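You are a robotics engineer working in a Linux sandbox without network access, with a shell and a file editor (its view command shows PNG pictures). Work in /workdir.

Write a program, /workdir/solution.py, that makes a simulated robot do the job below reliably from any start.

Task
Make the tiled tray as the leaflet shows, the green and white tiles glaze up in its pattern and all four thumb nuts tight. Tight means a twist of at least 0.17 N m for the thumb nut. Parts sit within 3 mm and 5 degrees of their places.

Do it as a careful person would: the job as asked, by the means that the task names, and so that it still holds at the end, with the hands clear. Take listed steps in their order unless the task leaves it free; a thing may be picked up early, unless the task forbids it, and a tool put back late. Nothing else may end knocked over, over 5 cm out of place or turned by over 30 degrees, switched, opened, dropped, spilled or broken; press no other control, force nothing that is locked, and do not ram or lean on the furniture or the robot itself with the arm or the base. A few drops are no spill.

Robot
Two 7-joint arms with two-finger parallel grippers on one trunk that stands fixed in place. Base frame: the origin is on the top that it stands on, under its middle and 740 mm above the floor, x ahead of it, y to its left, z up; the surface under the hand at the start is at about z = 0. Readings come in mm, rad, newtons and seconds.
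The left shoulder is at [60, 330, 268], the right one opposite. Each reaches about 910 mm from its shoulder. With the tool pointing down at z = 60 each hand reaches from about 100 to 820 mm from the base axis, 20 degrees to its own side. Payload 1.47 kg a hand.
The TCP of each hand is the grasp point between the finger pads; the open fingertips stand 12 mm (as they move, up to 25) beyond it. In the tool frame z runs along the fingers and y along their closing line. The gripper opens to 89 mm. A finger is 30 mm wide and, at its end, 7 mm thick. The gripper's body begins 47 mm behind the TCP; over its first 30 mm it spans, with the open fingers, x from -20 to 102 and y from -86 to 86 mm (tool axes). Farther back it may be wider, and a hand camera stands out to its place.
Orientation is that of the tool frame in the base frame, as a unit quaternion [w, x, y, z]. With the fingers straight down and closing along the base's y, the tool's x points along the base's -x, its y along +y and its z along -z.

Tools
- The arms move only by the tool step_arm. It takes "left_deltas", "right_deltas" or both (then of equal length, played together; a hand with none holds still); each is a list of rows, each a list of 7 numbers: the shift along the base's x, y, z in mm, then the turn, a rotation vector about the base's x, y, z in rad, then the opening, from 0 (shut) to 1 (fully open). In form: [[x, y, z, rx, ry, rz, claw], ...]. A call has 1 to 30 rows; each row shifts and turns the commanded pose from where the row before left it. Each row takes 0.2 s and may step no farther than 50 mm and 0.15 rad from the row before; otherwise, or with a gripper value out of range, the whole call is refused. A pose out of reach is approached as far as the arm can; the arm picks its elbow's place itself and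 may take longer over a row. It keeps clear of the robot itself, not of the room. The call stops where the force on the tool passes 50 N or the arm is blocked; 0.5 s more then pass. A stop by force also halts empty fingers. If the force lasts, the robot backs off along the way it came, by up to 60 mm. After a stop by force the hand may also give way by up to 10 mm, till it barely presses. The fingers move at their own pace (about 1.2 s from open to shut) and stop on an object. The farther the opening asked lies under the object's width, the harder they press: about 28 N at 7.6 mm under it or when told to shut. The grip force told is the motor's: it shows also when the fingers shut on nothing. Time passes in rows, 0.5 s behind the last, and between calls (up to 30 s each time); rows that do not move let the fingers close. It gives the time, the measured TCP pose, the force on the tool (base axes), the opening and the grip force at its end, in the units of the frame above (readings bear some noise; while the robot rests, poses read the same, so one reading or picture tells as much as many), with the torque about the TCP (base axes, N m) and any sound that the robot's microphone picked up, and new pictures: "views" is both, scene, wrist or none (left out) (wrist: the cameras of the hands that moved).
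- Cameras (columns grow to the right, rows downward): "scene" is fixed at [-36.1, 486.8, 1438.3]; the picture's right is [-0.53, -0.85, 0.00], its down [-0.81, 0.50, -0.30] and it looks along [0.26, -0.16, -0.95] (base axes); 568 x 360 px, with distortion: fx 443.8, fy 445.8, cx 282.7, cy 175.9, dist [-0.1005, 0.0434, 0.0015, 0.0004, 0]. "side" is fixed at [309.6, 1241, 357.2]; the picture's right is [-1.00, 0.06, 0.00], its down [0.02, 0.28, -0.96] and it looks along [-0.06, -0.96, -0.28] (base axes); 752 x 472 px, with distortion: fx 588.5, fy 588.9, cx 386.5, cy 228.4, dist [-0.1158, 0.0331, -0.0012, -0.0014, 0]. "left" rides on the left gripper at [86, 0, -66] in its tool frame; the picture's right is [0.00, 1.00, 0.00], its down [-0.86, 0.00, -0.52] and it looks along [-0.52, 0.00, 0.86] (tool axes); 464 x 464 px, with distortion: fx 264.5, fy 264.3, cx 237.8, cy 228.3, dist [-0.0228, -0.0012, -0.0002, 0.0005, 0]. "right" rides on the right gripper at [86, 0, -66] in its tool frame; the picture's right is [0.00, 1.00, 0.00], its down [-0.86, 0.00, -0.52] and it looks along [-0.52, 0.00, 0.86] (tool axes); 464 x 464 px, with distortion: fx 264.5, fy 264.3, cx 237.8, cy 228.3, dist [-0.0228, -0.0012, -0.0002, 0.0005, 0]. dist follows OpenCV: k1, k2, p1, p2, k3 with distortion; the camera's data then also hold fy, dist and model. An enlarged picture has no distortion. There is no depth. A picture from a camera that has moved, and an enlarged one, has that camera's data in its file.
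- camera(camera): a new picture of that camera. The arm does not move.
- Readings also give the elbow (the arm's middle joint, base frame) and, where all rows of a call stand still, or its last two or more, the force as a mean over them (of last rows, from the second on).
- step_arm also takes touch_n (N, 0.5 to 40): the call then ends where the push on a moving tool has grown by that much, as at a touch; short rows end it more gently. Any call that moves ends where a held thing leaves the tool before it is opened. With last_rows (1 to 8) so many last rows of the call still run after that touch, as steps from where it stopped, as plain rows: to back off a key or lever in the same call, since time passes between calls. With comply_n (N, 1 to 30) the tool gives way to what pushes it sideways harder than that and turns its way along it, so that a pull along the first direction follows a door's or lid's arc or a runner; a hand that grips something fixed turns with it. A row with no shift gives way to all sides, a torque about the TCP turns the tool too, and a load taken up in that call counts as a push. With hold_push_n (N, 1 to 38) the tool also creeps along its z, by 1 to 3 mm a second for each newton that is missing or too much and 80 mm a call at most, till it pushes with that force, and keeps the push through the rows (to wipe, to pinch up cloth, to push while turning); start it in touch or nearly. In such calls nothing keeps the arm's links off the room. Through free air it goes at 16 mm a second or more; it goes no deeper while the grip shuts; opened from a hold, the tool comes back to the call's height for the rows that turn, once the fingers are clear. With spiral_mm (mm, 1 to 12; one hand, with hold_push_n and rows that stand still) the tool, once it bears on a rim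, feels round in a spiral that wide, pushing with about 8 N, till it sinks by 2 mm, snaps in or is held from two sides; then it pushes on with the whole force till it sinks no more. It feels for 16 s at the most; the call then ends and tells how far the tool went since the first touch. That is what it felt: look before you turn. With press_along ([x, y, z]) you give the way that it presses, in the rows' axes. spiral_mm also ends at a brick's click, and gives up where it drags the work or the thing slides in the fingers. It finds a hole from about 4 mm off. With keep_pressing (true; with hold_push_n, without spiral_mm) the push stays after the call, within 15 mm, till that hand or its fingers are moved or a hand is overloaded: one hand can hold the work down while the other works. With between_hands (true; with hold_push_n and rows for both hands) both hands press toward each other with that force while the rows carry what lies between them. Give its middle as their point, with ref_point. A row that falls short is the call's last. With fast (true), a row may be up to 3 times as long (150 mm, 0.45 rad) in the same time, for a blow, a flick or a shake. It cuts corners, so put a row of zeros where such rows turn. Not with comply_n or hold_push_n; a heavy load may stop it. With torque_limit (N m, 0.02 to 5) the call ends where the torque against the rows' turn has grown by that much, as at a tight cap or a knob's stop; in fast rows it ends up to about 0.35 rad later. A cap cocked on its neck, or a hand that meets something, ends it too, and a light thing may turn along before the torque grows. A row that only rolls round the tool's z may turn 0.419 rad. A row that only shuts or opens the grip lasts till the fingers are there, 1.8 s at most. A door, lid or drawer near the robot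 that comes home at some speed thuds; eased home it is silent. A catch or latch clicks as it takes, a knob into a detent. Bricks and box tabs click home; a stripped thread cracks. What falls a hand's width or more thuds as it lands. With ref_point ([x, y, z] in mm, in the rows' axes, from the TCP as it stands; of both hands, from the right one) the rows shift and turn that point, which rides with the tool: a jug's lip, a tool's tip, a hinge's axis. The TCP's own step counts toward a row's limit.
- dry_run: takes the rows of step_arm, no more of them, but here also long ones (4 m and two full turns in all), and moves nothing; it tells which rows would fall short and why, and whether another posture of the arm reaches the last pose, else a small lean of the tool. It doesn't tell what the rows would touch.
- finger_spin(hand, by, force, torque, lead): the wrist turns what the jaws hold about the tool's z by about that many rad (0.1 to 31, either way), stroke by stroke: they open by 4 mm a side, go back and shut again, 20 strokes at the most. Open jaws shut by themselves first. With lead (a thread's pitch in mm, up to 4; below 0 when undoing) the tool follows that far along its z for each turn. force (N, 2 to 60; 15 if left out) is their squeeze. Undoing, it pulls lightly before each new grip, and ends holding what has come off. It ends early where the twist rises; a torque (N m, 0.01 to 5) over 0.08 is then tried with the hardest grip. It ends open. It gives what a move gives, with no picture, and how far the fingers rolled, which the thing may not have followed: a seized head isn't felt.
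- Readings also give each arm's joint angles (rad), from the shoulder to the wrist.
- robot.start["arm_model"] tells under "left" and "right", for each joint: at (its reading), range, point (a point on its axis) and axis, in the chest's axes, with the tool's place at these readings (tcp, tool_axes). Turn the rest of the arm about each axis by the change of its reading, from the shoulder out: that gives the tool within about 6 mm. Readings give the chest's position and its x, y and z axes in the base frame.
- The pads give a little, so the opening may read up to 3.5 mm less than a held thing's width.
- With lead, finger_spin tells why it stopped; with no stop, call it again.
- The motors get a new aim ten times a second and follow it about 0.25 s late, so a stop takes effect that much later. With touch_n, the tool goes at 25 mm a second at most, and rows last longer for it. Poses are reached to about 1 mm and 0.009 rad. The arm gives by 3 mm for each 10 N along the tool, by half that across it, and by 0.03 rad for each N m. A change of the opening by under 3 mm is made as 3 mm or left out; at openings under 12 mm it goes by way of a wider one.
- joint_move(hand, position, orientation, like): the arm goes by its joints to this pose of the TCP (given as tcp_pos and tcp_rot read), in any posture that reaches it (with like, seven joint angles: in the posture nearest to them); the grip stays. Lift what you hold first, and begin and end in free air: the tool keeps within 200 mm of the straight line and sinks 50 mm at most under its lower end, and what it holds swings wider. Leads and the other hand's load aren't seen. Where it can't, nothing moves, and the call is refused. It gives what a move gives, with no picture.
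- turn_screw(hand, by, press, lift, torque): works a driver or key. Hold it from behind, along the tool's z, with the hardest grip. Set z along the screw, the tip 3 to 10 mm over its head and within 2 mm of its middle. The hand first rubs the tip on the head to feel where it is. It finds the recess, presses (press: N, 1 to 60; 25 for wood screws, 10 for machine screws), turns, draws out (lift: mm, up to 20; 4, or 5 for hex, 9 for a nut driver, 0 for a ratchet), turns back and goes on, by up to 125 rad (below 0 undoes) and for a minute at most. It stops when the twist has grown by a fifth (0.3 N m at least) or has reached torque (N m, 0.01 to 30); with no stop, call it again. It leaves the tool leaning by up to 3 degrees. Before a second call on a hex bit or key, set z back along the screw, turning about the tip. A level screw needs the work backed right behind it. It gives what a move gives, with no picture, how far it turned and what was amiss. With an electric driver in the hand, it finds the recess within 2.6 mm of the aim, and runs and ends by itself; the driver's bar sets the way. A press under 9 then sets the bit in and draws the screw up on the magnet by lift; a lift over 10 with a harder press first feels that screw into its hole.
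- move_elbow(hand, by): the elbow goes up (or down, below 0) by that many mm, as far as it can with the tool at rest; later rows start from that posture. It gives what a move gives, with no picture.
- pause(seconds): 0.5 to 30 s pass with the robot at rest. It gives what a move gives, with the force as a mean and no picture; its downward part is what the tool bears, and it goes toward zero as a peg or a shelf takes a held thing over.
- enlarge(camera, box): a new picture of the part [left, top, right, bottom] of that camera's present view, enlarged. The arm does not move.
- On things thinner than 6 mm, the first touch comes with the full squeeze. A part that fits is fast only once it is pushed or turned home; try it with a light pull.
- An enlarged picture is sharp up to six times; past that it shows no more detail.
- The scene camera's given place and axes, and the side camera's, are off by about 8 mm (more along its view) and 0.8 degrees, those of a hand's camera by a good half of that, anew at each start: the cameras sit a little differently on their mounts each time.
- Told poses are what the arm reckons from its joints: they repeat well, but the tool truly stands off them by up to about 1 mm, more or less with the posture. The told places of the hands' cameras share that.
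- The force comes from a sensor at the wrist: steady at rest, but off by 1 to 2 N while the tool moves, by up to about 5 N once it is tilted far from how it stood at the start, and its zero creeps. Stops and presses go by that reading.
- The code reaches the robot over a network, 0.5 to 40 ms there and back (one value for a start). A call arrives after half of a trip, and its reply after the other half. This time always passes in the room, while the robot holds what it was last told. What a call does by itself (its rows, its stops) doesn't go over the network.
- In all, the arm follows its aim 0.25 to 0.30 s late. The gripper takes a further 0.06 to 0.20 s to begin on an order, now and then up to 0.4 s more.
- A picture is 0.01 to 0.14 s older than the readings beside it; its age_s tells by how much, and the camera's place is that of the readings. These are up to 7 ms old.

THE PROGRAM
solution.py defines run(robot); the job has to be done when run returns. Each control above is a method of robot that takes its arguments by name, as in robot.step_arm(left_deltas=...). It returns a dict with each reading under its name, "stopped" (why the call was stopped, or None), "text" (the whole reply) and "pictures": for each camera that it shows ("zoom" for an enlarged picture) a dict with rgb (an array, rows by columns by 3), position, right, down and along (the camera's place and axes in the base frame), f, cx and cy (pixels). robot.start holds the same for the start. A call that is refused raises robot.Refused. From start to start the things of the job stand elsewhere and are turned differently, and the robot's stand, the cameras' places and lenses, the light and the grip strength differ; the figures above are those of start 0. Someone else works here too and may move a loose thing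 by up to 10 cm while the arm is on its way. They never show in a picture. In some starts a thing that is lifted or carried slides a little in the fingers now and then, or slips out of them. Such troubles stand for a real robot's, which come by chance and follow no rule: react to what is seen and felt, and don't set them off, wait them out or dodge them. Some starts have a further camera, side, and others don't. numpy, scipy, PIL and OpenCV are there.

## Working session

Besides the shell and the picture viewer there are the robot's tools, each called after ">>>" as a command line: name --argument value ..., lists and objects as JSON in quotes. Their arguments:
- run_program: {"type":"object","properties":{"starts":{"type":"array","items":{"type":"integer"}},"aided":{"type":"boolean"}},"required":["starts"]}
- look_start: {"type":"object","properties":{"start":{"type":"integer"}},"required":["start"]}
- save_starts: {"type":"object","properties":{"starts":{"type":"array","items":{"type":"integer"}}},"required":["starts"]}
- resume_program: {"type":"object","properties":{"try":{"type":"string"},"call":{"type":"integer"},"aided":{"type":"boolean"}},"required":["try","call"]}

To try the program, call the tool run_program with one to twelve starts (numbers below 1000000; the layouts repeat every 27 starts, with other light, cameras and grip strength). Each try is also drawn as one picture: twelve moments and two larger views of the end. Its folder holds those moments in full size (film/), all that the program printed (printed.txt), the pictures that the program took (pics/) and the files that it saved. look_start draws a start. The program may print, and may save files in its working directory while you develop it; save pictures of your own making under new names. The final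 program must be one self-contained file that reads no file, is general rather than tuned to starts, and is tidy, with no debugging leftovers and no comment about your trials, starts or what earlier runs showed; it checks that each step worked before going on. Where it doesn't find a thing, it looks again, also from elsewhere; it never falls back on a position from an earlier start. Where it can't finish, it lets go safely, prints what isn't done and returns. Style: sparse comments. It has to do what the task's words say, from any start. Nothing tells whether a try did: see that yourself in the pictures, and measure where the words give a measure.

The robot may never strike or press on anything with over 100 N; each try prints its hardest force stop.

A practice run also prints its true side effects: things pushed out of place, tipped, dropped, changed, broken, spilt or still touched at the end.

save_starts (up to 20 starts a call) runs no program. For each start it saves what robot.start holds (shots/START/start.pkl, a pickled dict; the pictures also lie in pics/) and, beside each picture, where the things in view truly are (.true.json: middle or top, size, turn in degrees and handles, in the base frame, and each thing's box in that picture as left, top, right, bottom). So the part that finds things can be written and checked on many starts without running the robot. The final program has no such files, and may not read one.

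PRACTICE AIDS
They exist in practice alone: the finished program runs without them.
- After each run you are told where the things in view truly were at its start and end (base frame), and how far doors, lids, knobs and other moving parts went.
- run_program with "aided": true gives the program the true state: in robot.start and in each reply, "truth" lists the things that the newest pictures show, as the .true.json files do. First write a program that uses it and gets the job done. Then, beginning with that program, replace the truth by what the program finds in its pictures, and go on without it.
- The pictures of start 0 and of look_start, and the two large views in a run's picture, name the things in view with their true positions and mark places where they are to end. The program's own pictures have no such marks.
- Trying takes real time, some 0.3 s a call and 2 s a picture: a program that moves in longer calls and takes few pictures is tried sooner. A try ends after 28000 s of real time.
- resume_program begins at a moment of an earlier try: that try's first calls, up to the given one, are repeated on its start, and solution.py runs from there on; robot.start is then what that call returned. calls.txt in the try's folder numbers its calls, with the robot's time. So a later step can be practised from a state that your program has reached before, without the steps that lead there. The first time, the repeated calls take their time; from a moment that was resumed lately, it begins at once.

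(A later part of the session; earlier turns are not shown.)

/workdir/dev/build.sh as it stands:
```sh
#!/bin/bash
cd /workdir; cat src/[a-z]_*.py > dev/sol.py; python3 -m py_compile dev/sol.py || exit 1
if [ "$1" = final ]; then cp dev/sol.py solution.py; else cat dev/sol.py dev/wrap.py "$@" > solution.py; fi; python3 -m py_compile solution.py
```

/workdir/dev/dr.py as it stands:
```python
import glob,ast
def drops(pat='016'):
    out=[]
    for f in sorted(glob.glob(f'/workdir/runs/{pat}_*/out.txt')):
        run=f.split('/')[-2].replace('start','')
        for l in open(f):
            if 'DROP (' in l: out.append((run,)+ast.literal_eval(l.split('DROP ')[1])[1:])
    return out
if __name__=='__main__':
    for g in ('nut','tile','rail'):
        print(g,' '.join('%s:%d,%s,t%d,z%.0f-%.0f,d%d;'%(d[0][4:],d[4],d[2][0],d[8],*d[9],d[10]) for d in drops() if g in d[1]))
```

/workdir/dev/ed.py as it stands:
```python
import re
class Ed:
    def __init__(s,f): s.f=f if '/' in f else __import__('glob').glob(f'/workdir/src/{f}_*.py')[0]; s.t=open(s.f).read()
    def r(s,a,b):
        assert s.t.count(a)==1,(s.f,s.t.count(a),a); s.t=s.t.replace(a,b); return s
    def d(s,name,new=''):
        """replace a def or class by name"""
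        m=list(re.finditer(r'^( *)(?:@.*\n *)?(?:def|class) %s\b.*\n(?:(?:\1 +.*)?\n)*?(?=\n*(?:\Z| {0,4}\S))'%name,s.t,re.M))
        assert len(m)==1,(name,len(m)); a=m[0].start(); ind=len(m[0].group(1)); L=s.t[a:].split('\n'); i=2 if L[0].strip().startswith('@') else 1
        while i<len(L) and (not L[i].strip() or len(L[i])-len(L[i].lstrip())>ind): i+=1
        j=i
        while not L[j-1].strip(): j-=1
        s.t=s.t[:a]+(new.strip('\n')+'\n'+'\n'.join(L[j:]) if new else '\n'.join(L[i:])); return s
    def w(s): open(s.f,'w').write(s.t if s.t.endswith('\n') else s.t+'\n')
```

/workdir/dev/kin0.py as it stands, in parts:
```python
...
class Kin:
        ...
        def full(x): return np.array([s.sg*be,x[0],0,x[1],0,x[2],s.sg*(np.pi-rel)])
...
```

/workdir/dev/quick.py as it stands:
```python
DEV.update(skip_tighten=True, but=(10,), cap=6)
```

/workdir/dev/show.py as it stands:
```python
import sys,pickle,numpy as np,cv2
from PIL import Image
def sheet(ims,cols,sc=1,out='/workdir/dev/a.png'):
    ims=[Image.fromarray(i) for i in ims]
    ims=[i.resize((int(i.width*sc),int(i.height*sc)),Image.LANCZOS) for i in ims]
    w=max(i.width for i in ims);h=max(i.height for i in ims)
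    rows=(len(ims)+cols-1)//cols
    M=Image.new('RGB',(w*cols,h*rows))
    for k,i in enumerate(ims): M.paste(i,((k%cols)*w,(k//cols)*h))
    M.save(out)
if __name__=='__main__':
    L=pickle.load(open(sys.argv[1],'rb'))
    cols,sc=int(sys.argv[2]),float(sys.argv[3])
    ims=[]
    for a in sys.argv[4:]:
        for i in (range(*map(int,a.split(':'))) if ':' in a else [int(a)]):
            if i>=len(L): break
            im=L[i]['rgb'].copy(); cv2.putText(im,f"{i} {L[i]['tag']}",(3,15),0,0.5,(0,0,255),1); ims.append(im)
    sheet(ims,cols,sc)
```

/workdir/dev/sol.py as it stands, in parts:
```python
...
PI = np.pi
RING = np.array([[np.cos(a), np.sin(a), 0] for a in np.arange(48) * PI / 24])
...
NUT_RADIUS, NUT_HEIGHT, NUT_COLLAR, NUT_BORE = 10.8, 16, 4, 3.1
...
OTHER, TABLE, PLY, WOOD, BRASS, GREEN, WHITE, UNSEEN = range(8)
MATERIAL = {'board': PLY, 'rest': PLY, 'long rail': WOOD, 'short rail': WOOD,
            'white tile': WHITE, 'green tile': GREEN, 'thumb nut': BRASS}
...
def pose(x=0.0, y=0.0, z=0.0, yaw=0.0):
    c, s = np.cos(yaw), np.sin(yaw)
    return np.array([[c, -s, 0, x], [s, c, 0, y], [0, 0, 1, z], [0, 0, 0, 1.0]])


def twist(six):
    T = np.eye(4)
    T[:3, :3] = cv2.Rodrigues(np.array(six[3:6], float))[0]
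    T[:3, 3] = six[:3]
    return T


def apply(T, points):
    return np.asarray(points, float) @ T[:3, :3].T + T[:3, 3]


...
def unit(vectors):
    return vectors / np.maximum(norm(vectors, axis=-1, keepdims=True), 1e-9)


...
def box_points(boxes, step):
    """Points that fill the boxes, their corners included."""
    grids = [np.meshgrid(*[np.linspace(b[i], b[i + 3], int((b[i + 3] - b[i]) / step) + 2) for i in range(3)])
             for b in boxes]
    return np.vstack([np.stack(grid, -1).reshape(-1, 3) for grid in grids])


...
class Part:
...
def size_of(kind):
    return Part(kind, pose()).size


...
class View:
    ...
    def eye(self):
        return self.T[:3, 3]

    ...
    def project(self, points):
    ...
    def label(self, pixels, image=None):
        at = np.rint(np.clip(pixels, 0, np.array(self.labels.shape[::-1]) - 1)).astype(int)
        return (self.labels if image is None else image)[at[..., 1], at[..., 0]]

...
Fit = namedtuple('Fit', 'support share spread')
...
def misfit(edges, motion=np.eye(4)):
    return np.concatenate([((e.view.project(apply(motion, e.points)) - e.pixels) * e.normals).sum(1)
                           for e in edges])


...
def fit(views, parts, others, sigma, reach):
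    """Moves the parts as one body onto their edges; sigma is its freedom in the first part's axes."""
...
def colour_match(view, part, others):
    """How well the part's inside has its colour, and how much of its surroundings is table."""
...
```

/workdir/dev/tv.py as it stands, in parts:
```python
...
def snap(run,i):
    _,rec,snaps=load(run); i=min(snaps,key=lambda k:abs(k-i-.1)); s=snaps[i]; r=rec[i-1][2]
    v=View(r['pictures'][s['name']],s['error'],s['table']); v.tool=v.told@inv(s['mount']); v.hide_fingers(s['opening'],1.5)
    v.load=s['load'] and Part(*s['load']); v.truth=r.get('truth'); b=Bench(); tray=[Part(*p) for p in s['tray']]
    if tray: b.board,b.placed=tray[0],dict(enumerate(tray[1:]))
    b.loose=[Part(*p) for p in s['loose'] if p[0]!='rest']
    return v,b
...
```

View /workdir/dev/a.png

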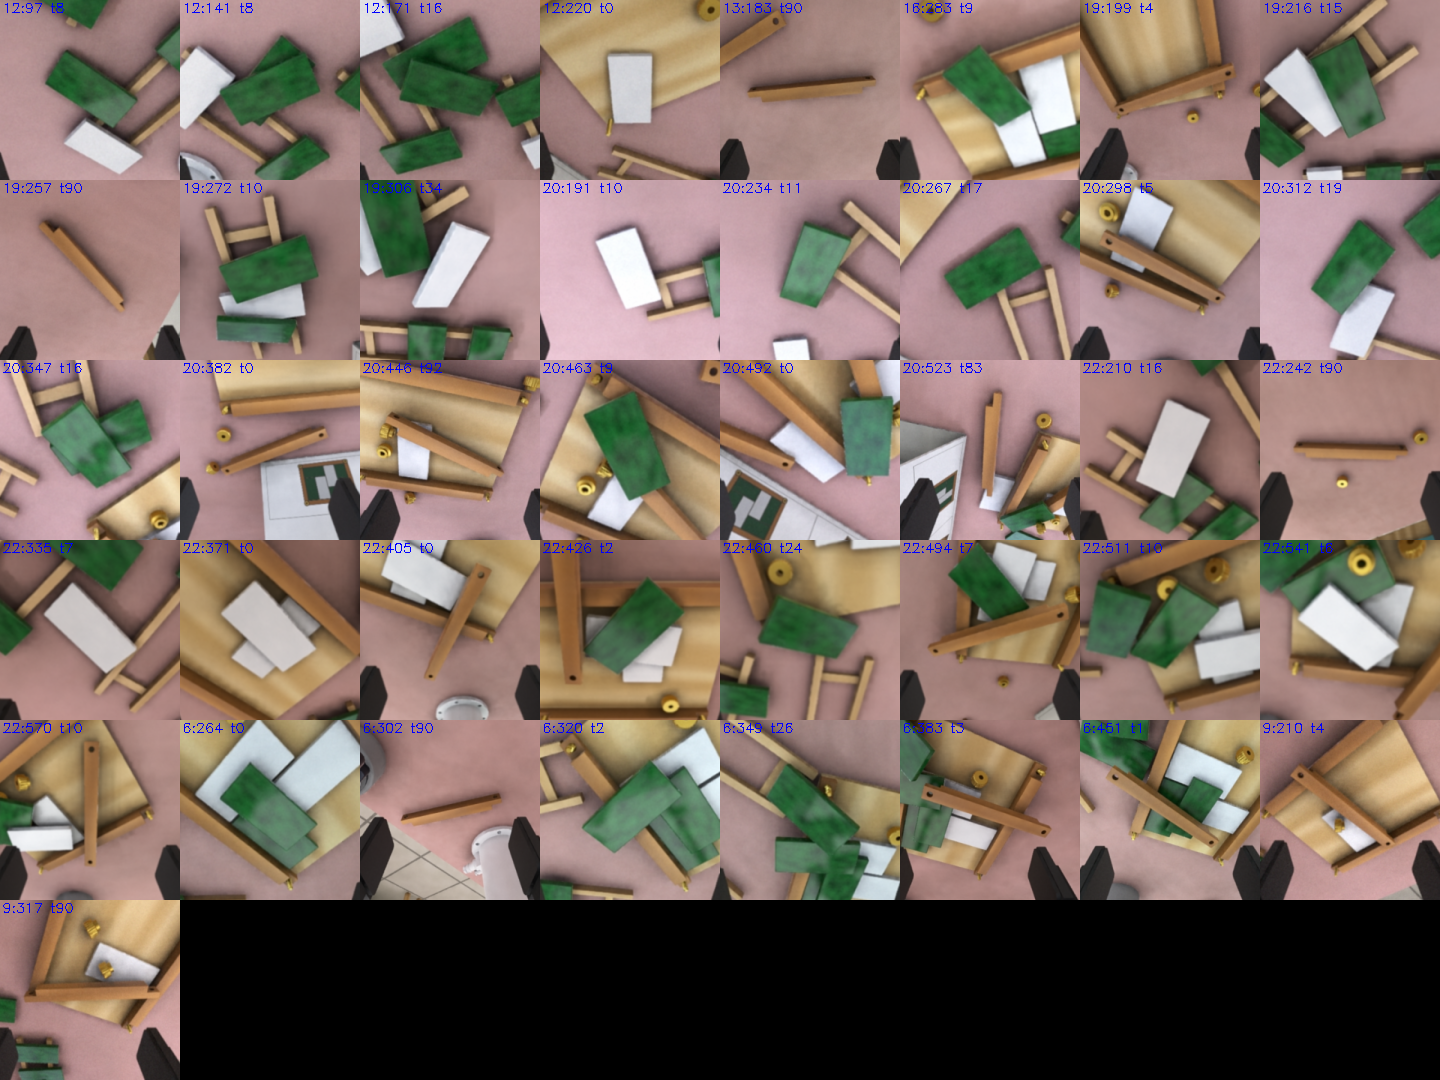

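```bash
cd /workdir && python3 - <<'E'
import sys; sys.path.insert(0,'/workdir/dev')
from ed import Ed
a=Ed('a')
a.r("NUT_RADIUS, NUT_HEIGHT, NUT_COLLAR, NUT_BORE = 10.8, 16, 4, 3.1","NUT_RADIUS, NUT_HEIGHT, NUT_BORE, COLLAR_RADIUS, COLLAR_HEIGHT = 10.8, 16, 3.1, 6, 6")
a.r("[(-11, -6, 0, 11, 6, NUT_HEIGHT), (-6, -11, 0, 6, 11, NUT_HEIGHT)]","[(-11, -6, 6, 11, 6, NUT_HEIGHT), (-6, -11, 6, 6, 11, NUT_HEIGHT), (-5, -5, 0, 5, 5, 6)]")
a.r("BRASS: 1.5}","BRASS: 0.8}")
a.r("self.kind, self.T = kind, T\n","self.kind, self.T, self.checked = kind, T, False\n")
a.r('''    def outline(self, eye):''','''    def hull(self, view, margin):
        corners = apply(self.T, box_points(self.boxes + np.array([-1, -1, 0, 1, 1, 0]) * margin, 1000))
        return cv2.convexHull(view.project(corners).round().astype(np.int32))

    def outline(self, eye, bore=False):''')
a.r('''            for z, side in ((NUT_COLLAR + r, -1), (NUT_HEIGHT - r, 1)):
                p = RING * (NUT_RADIUS - r) + [0, 0, z]
                on = (((eye - p) * RING).sum(1) > 0) != (side * (eye[2] - z) > 0)
                rows.append(np.c_[p, np.cross([0, 0, 1], RING), RING + [0, 0, side]][on])
''','''            for radius, z, side in ((COLLAR_RADIUS, 0, -1), (NUT_RADIUS, COLLAR_HEIGHT, -1), (NUT_RADIUS, NUT_HEIGHT, 1)):
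                p = RING * (radius - r) + [0, 0, z - side * r]
                on = (((eye - p) * RING).sum(1) > 0) != (side * (eye[2] - z) > 0)
                if radius < NUT_RADIUS:
                    on &= norm((p * (eye[2] - COLLAR_HEIGHT) + eye * COLLAR_HEIGHT)[:, :2], axis=1) > NUT_RADIUS * abs(eye[2])
                rows.append(np.c_[p, np.cross([0, 0, 1], RING), RING + [0, 0, side]][on])
            for out, z in itertools.product(unit(np.cross([[0, 0, 1], [0, 0, -1]], eye)), range(8, 15)):
                rows.append(np.r_[out[:2] * (NUT_RADIUS - r), z, 0, 0, 1, out])
''')
a.r("def outline(self, eye, bore=False):","def outline(self, eye):")
a.d('bore_outline','''
def bore_outline(top):
    return RING[::2] * NUT_BORE + [0, 0, NUT_HEIGHT * top], np.cross([0, 0, 1], RING[::2]), -RING[::2]
''')
a.r('''    if part.material == BRASS and reach < 4 and norm(part.centre - view.eye) < 230:
        local, tangent, out = (np.vstack(pair) for pair in zip((local, tangent, out), bore_outline()))''',
'''    facing = unit(view.eye - part.centre) @ part.T[:3, 2]
    if part.material == BRASS and reach < 4 and norm(part.centre - view.eye) < 230 and abs(facing) > 0.55:
        local, tangent, out = (np.vstack(pair) for pair in zip((local, tangent, out), bore_outline(facing > 0)))''')
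a.r("Fit = namedtuple('Fit', 'support share spread')","Fit = namedtuple('Fit', 'support share spread agreement')")
a.r('''    good = np.concatenate([e.found for e in edges]) & (abs(misfit(edges, frame @ twist(x) @ back @ undo)) < slack)
''','''    off = np.where(np.concatenate([e.found for e in edges]), abs(misfit(edges, frame @ twist(x) @ back @ undo)) / slack, 9)
''')
a.r("np.average(good[g], weights","np.average(off[g] < 1, weights")
a.r('''    return Fit(support, np.mean([e.share for e in edges]), np.sqrt(covariance.diagonal()[:2].max()))''',
'''    return Fit(support, np.mean([e.share for e in edges]), np.sqrt(covariance.diagonal()[:2].max()),
               weights @ np.exp(-off ** 2 / 2) / max(weights.sum(), 1))''')
a.t+='''

def plane(near, radius, step, z):
    return np.mgrid[-radius:radius + 1:step, -radius:radius + 1:step, :1].transpose(1, 2, 3, 0)[:, :, 0] + [*near[:2], z]


def match(grid, inside, outside, kind, yaws, band):
    """The pose on the grid that has the most of one image inside the part and of the other in a band round it."""
    step = round(grid[1, 0, 0] - grid[0, 0, 0])
    n = int((norm(size_of(kind)[:2]) / 2 + band) / step)
    patch, matches = plane((0, 0), n * step, step, 10 if 'rail' in kind else 8), []
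    for yaw in yaws:
        distance = Part(kind, pose(yaw=yaw)).distance(patch)
        score = sum(cv2.filter2D(image.astype(np.float32), -1, mask / mask.sum(), borderType=cv2.BORDER_CONSTANT)
                    for image, mask in ((inside, distance < 1), (outside, (distance > 3) & (distance < band))))
        row, column = np.unravel_index(score.argmax(), score.shape)
        matches.append((score.max(), pose(*grid[row, column], yaw)))
    return max(matches, key=lambda item: item[0])


def rummage(views, kind, known, near, radius):
    """A rough guess at a fallen part round that point, from colour that no known part accounts for."""
    material, size, images = MATERIAL[kind], size_of(kind), []
    worth = np.full(UNSEEN + 1, -1.0)
    worth[[WOOD, PLY, BRASS]] = {BRASS: (0.2, 0, 1), WOOD: (1, -0.5, 1)}.get(material, -1)
    worth[[material, UNSEEN]] = 1, 0
    for view in views:
        ceiling = np.ones(view.labels.shape)
        for part in known:
            if part.material == material:
                cv2.fillConvexPoly(ceiling, part.hull(view, 2), 0.1)
        images.append(np.minimum(worth[view.labels], ceiling))
    matches = []
    for z in (8, 18, 28, 38, 48) if len(views) > 1 else (18,):
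        grid = plane(near, radius, 3, z)
        image = np.mean([view.label(view.project(grid), image) for view, image in zip(views, images)], 0)
        yaws = np.arange(0, PI, PI if material == BRASS else 14 / size[0])
        matches.append(match(grid, image, -1.5 * (image - 0.2).clip(0), kind, yaws, 16))
    score, T = max(matches, key=lambda item: item[0])
    return score, Part(kind, T @ pose(z=-size[2] / 2))


def turned(part, rotation):
    """The part after that turn about its middle, in its own axes."""
    middle = pose(z=11 if part.material == BRASS else part.size[2] / 2)
    return Part(part.kind, part.T @ middle @ twist([0, 0, 0, *rotation]) @ inv(middle))


def recognise(views, guess, known):
    """How a fallen part truly lies, of all the ways in which it can come to rest; None if it isn't there."""
    ways = {WOOD: [(a * PI / 2, 0, 0) for a in (1, 2, 3)],
            BRASS: [(PI, 0, 0), *0.87 * RING[::6], *PI / 2 * RING[::6]]}.get(guess.material, 0.25 * RING[::12])
    tilt = (0.02, 0.1) if guess.material == WOOD else (0.1, 0.1)
    trials = []
    for rotation in [(0, 0, 0), *ways]:
        part = turned(guess, rotation)
        for reach in (12, 3) if part.is_tile else (6, 3):
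            result = fit(views, [part], known, [15, 15, 15, *tilt, 0.1], reach)
        trials.append((result.agreement, part))
    return max(trials, key=lambda item: item[0])
'''
a.w()
c=Ed('c')
c.r('''            corners = apply(part.T, box_points(part.boxes + np.array([-1, -1, 0, 1, 1, 0]) * margin, 1000))
            cv2.fillConvexPoly(clear, cv2.convexHull(view.project(corners).round().astype(np.int32)), 1)
''','''            cv2.fillConvexPoly(clear, part.hull(view, margin), 1)
''').w()
E
dev/build.sh dev/quick.py; cd dev; cat > t14.py <<'E'
from tv import *
from dr import drops
import time
from multiprocessing import Pool
cv2.setNumThreads(1)
def one(d):
    run,kind=d[:2]; v0,b=snap(run,d[3]); vs=[snap(run,i)[0] for i in d[4:6]]; c=np.array(d[6]); t=time.time()
    s0,g=rummage([v0],kind,b.parts,c+[30,-20,0],200)
    s1,g1=rummage(vs,kind,b.parts,c+[5,-8,0],int(size_of(kind)[0]/2+50))
    a,p=recognise(vs,g1,b.parts); tilt=np.degrees(np.arccos(p.T[2,2].clip(-1,1))); e=norm(p.centre-c)
    bad=e>3.5 or abs(tilt-d[8])>(14 if 'nut' in kind else 6) or norm((g.centre-c)[:2])>25
    return bad,s0,a,'%s:%d t%d s%.2f/%.0f %.2f/%.0f a%.2f c%.1f e%.1f t%.0f'%(run[4:],d[4],d[8],s0,norm((g.centre-c)[:2]),s1,norm(g1.centre-c),a,min(colour_match(v,p,b.parts)[0] for v in vs),e,tilt),time.time()-t
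for g in sys.argv[1:]:
    R=Pool(2).map(one,[d for d in drops() if g in d[1] and d[5]])
    ok=[r for r in R if not r[0]]; print(g,len(ok),len(R),'score',np.percentile([r[1] for r in ok],[0,10,50]),'agr',np.percentile([r[2] for r in ok],[0,10,50]),'t%.1f'%np.mean([r[4] for r in R]))
    for r in R:
        if r[0]: print('  ',r[3])
E
OMP_NUM_THREADS=1 python3 t14.py nut tile rail
```

```text
nut 22 38 score [0.48 0.7  0.79] agr [0.86 0.87 0.92] t1.0
   12:189 t0 s0.98/2 0.98/13 a0.92 c0.9 e17.1 t29
   13:215 t90 s0.56/5 0.93/5 a0.85 c1.0 e2.4 t113
   19:180 t7 s0.91/6 0.97/25 a0.92 c1.0 e3.8 t6
   19:288 t0 s0.93/2 0.99/1 a0.92 c1.0 e4.1 t5
   20:206 t180 s0.66/3 0.89/1 a0.97 c1.0 e5.7 t173
   20:362 t90 s0.58/3 0.89/5 a0.88 c0.9 e3.2 t109
   20:407 t90 s0.88/5 0.94/4 a0.77 c1.0 e4.2 t98
   20:430 t90 s0.67/1 0.71/5 a0.75 c0.8 e4.7 t114
   20:507 t95 s0.96/56 0.86/69 a0.89 c1.0 e70.2 t40
   22:194 t180 s0.74/5 0.94/1 a0.90 c1.0 e3.6 t11
   22:301 t90 s0.65/2 0.59/7 a0.79 c0.8 e1.5 t23
   22:386 t0 s0.96/3 0.99/2 a0.98 c1.0 e4.9 t163
   22:556 t166 s0.36/39 0.67/12 a0.93 c1.0 e1.1 t168
   6:413 t180 s0.84/4 0.88/2 a0.94 c1.0 e3.5 t176
   9:149 t90 s0.45/110 0.82/26 a0.86 c1.0 e0.9 t93
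   9:286 t90 s0.87/2 0.88/15 a0.88 c1.0 e5.7 t81
tile 31 32 score [0.17 0.46 0.83] agr [0.85 0.9  0.95] t0.7
   22:511 t10 s0.81/5 0.91/18 a0.89 c1.0 e2.5 t17
rail 18 19 score [0.62 0.7  0.8 ] agr [0.91 0.93 0.95] t1.2
   9:317 t90 s0.66/4 0.72/13 a0.91 c1.0 e7.7 t91
```

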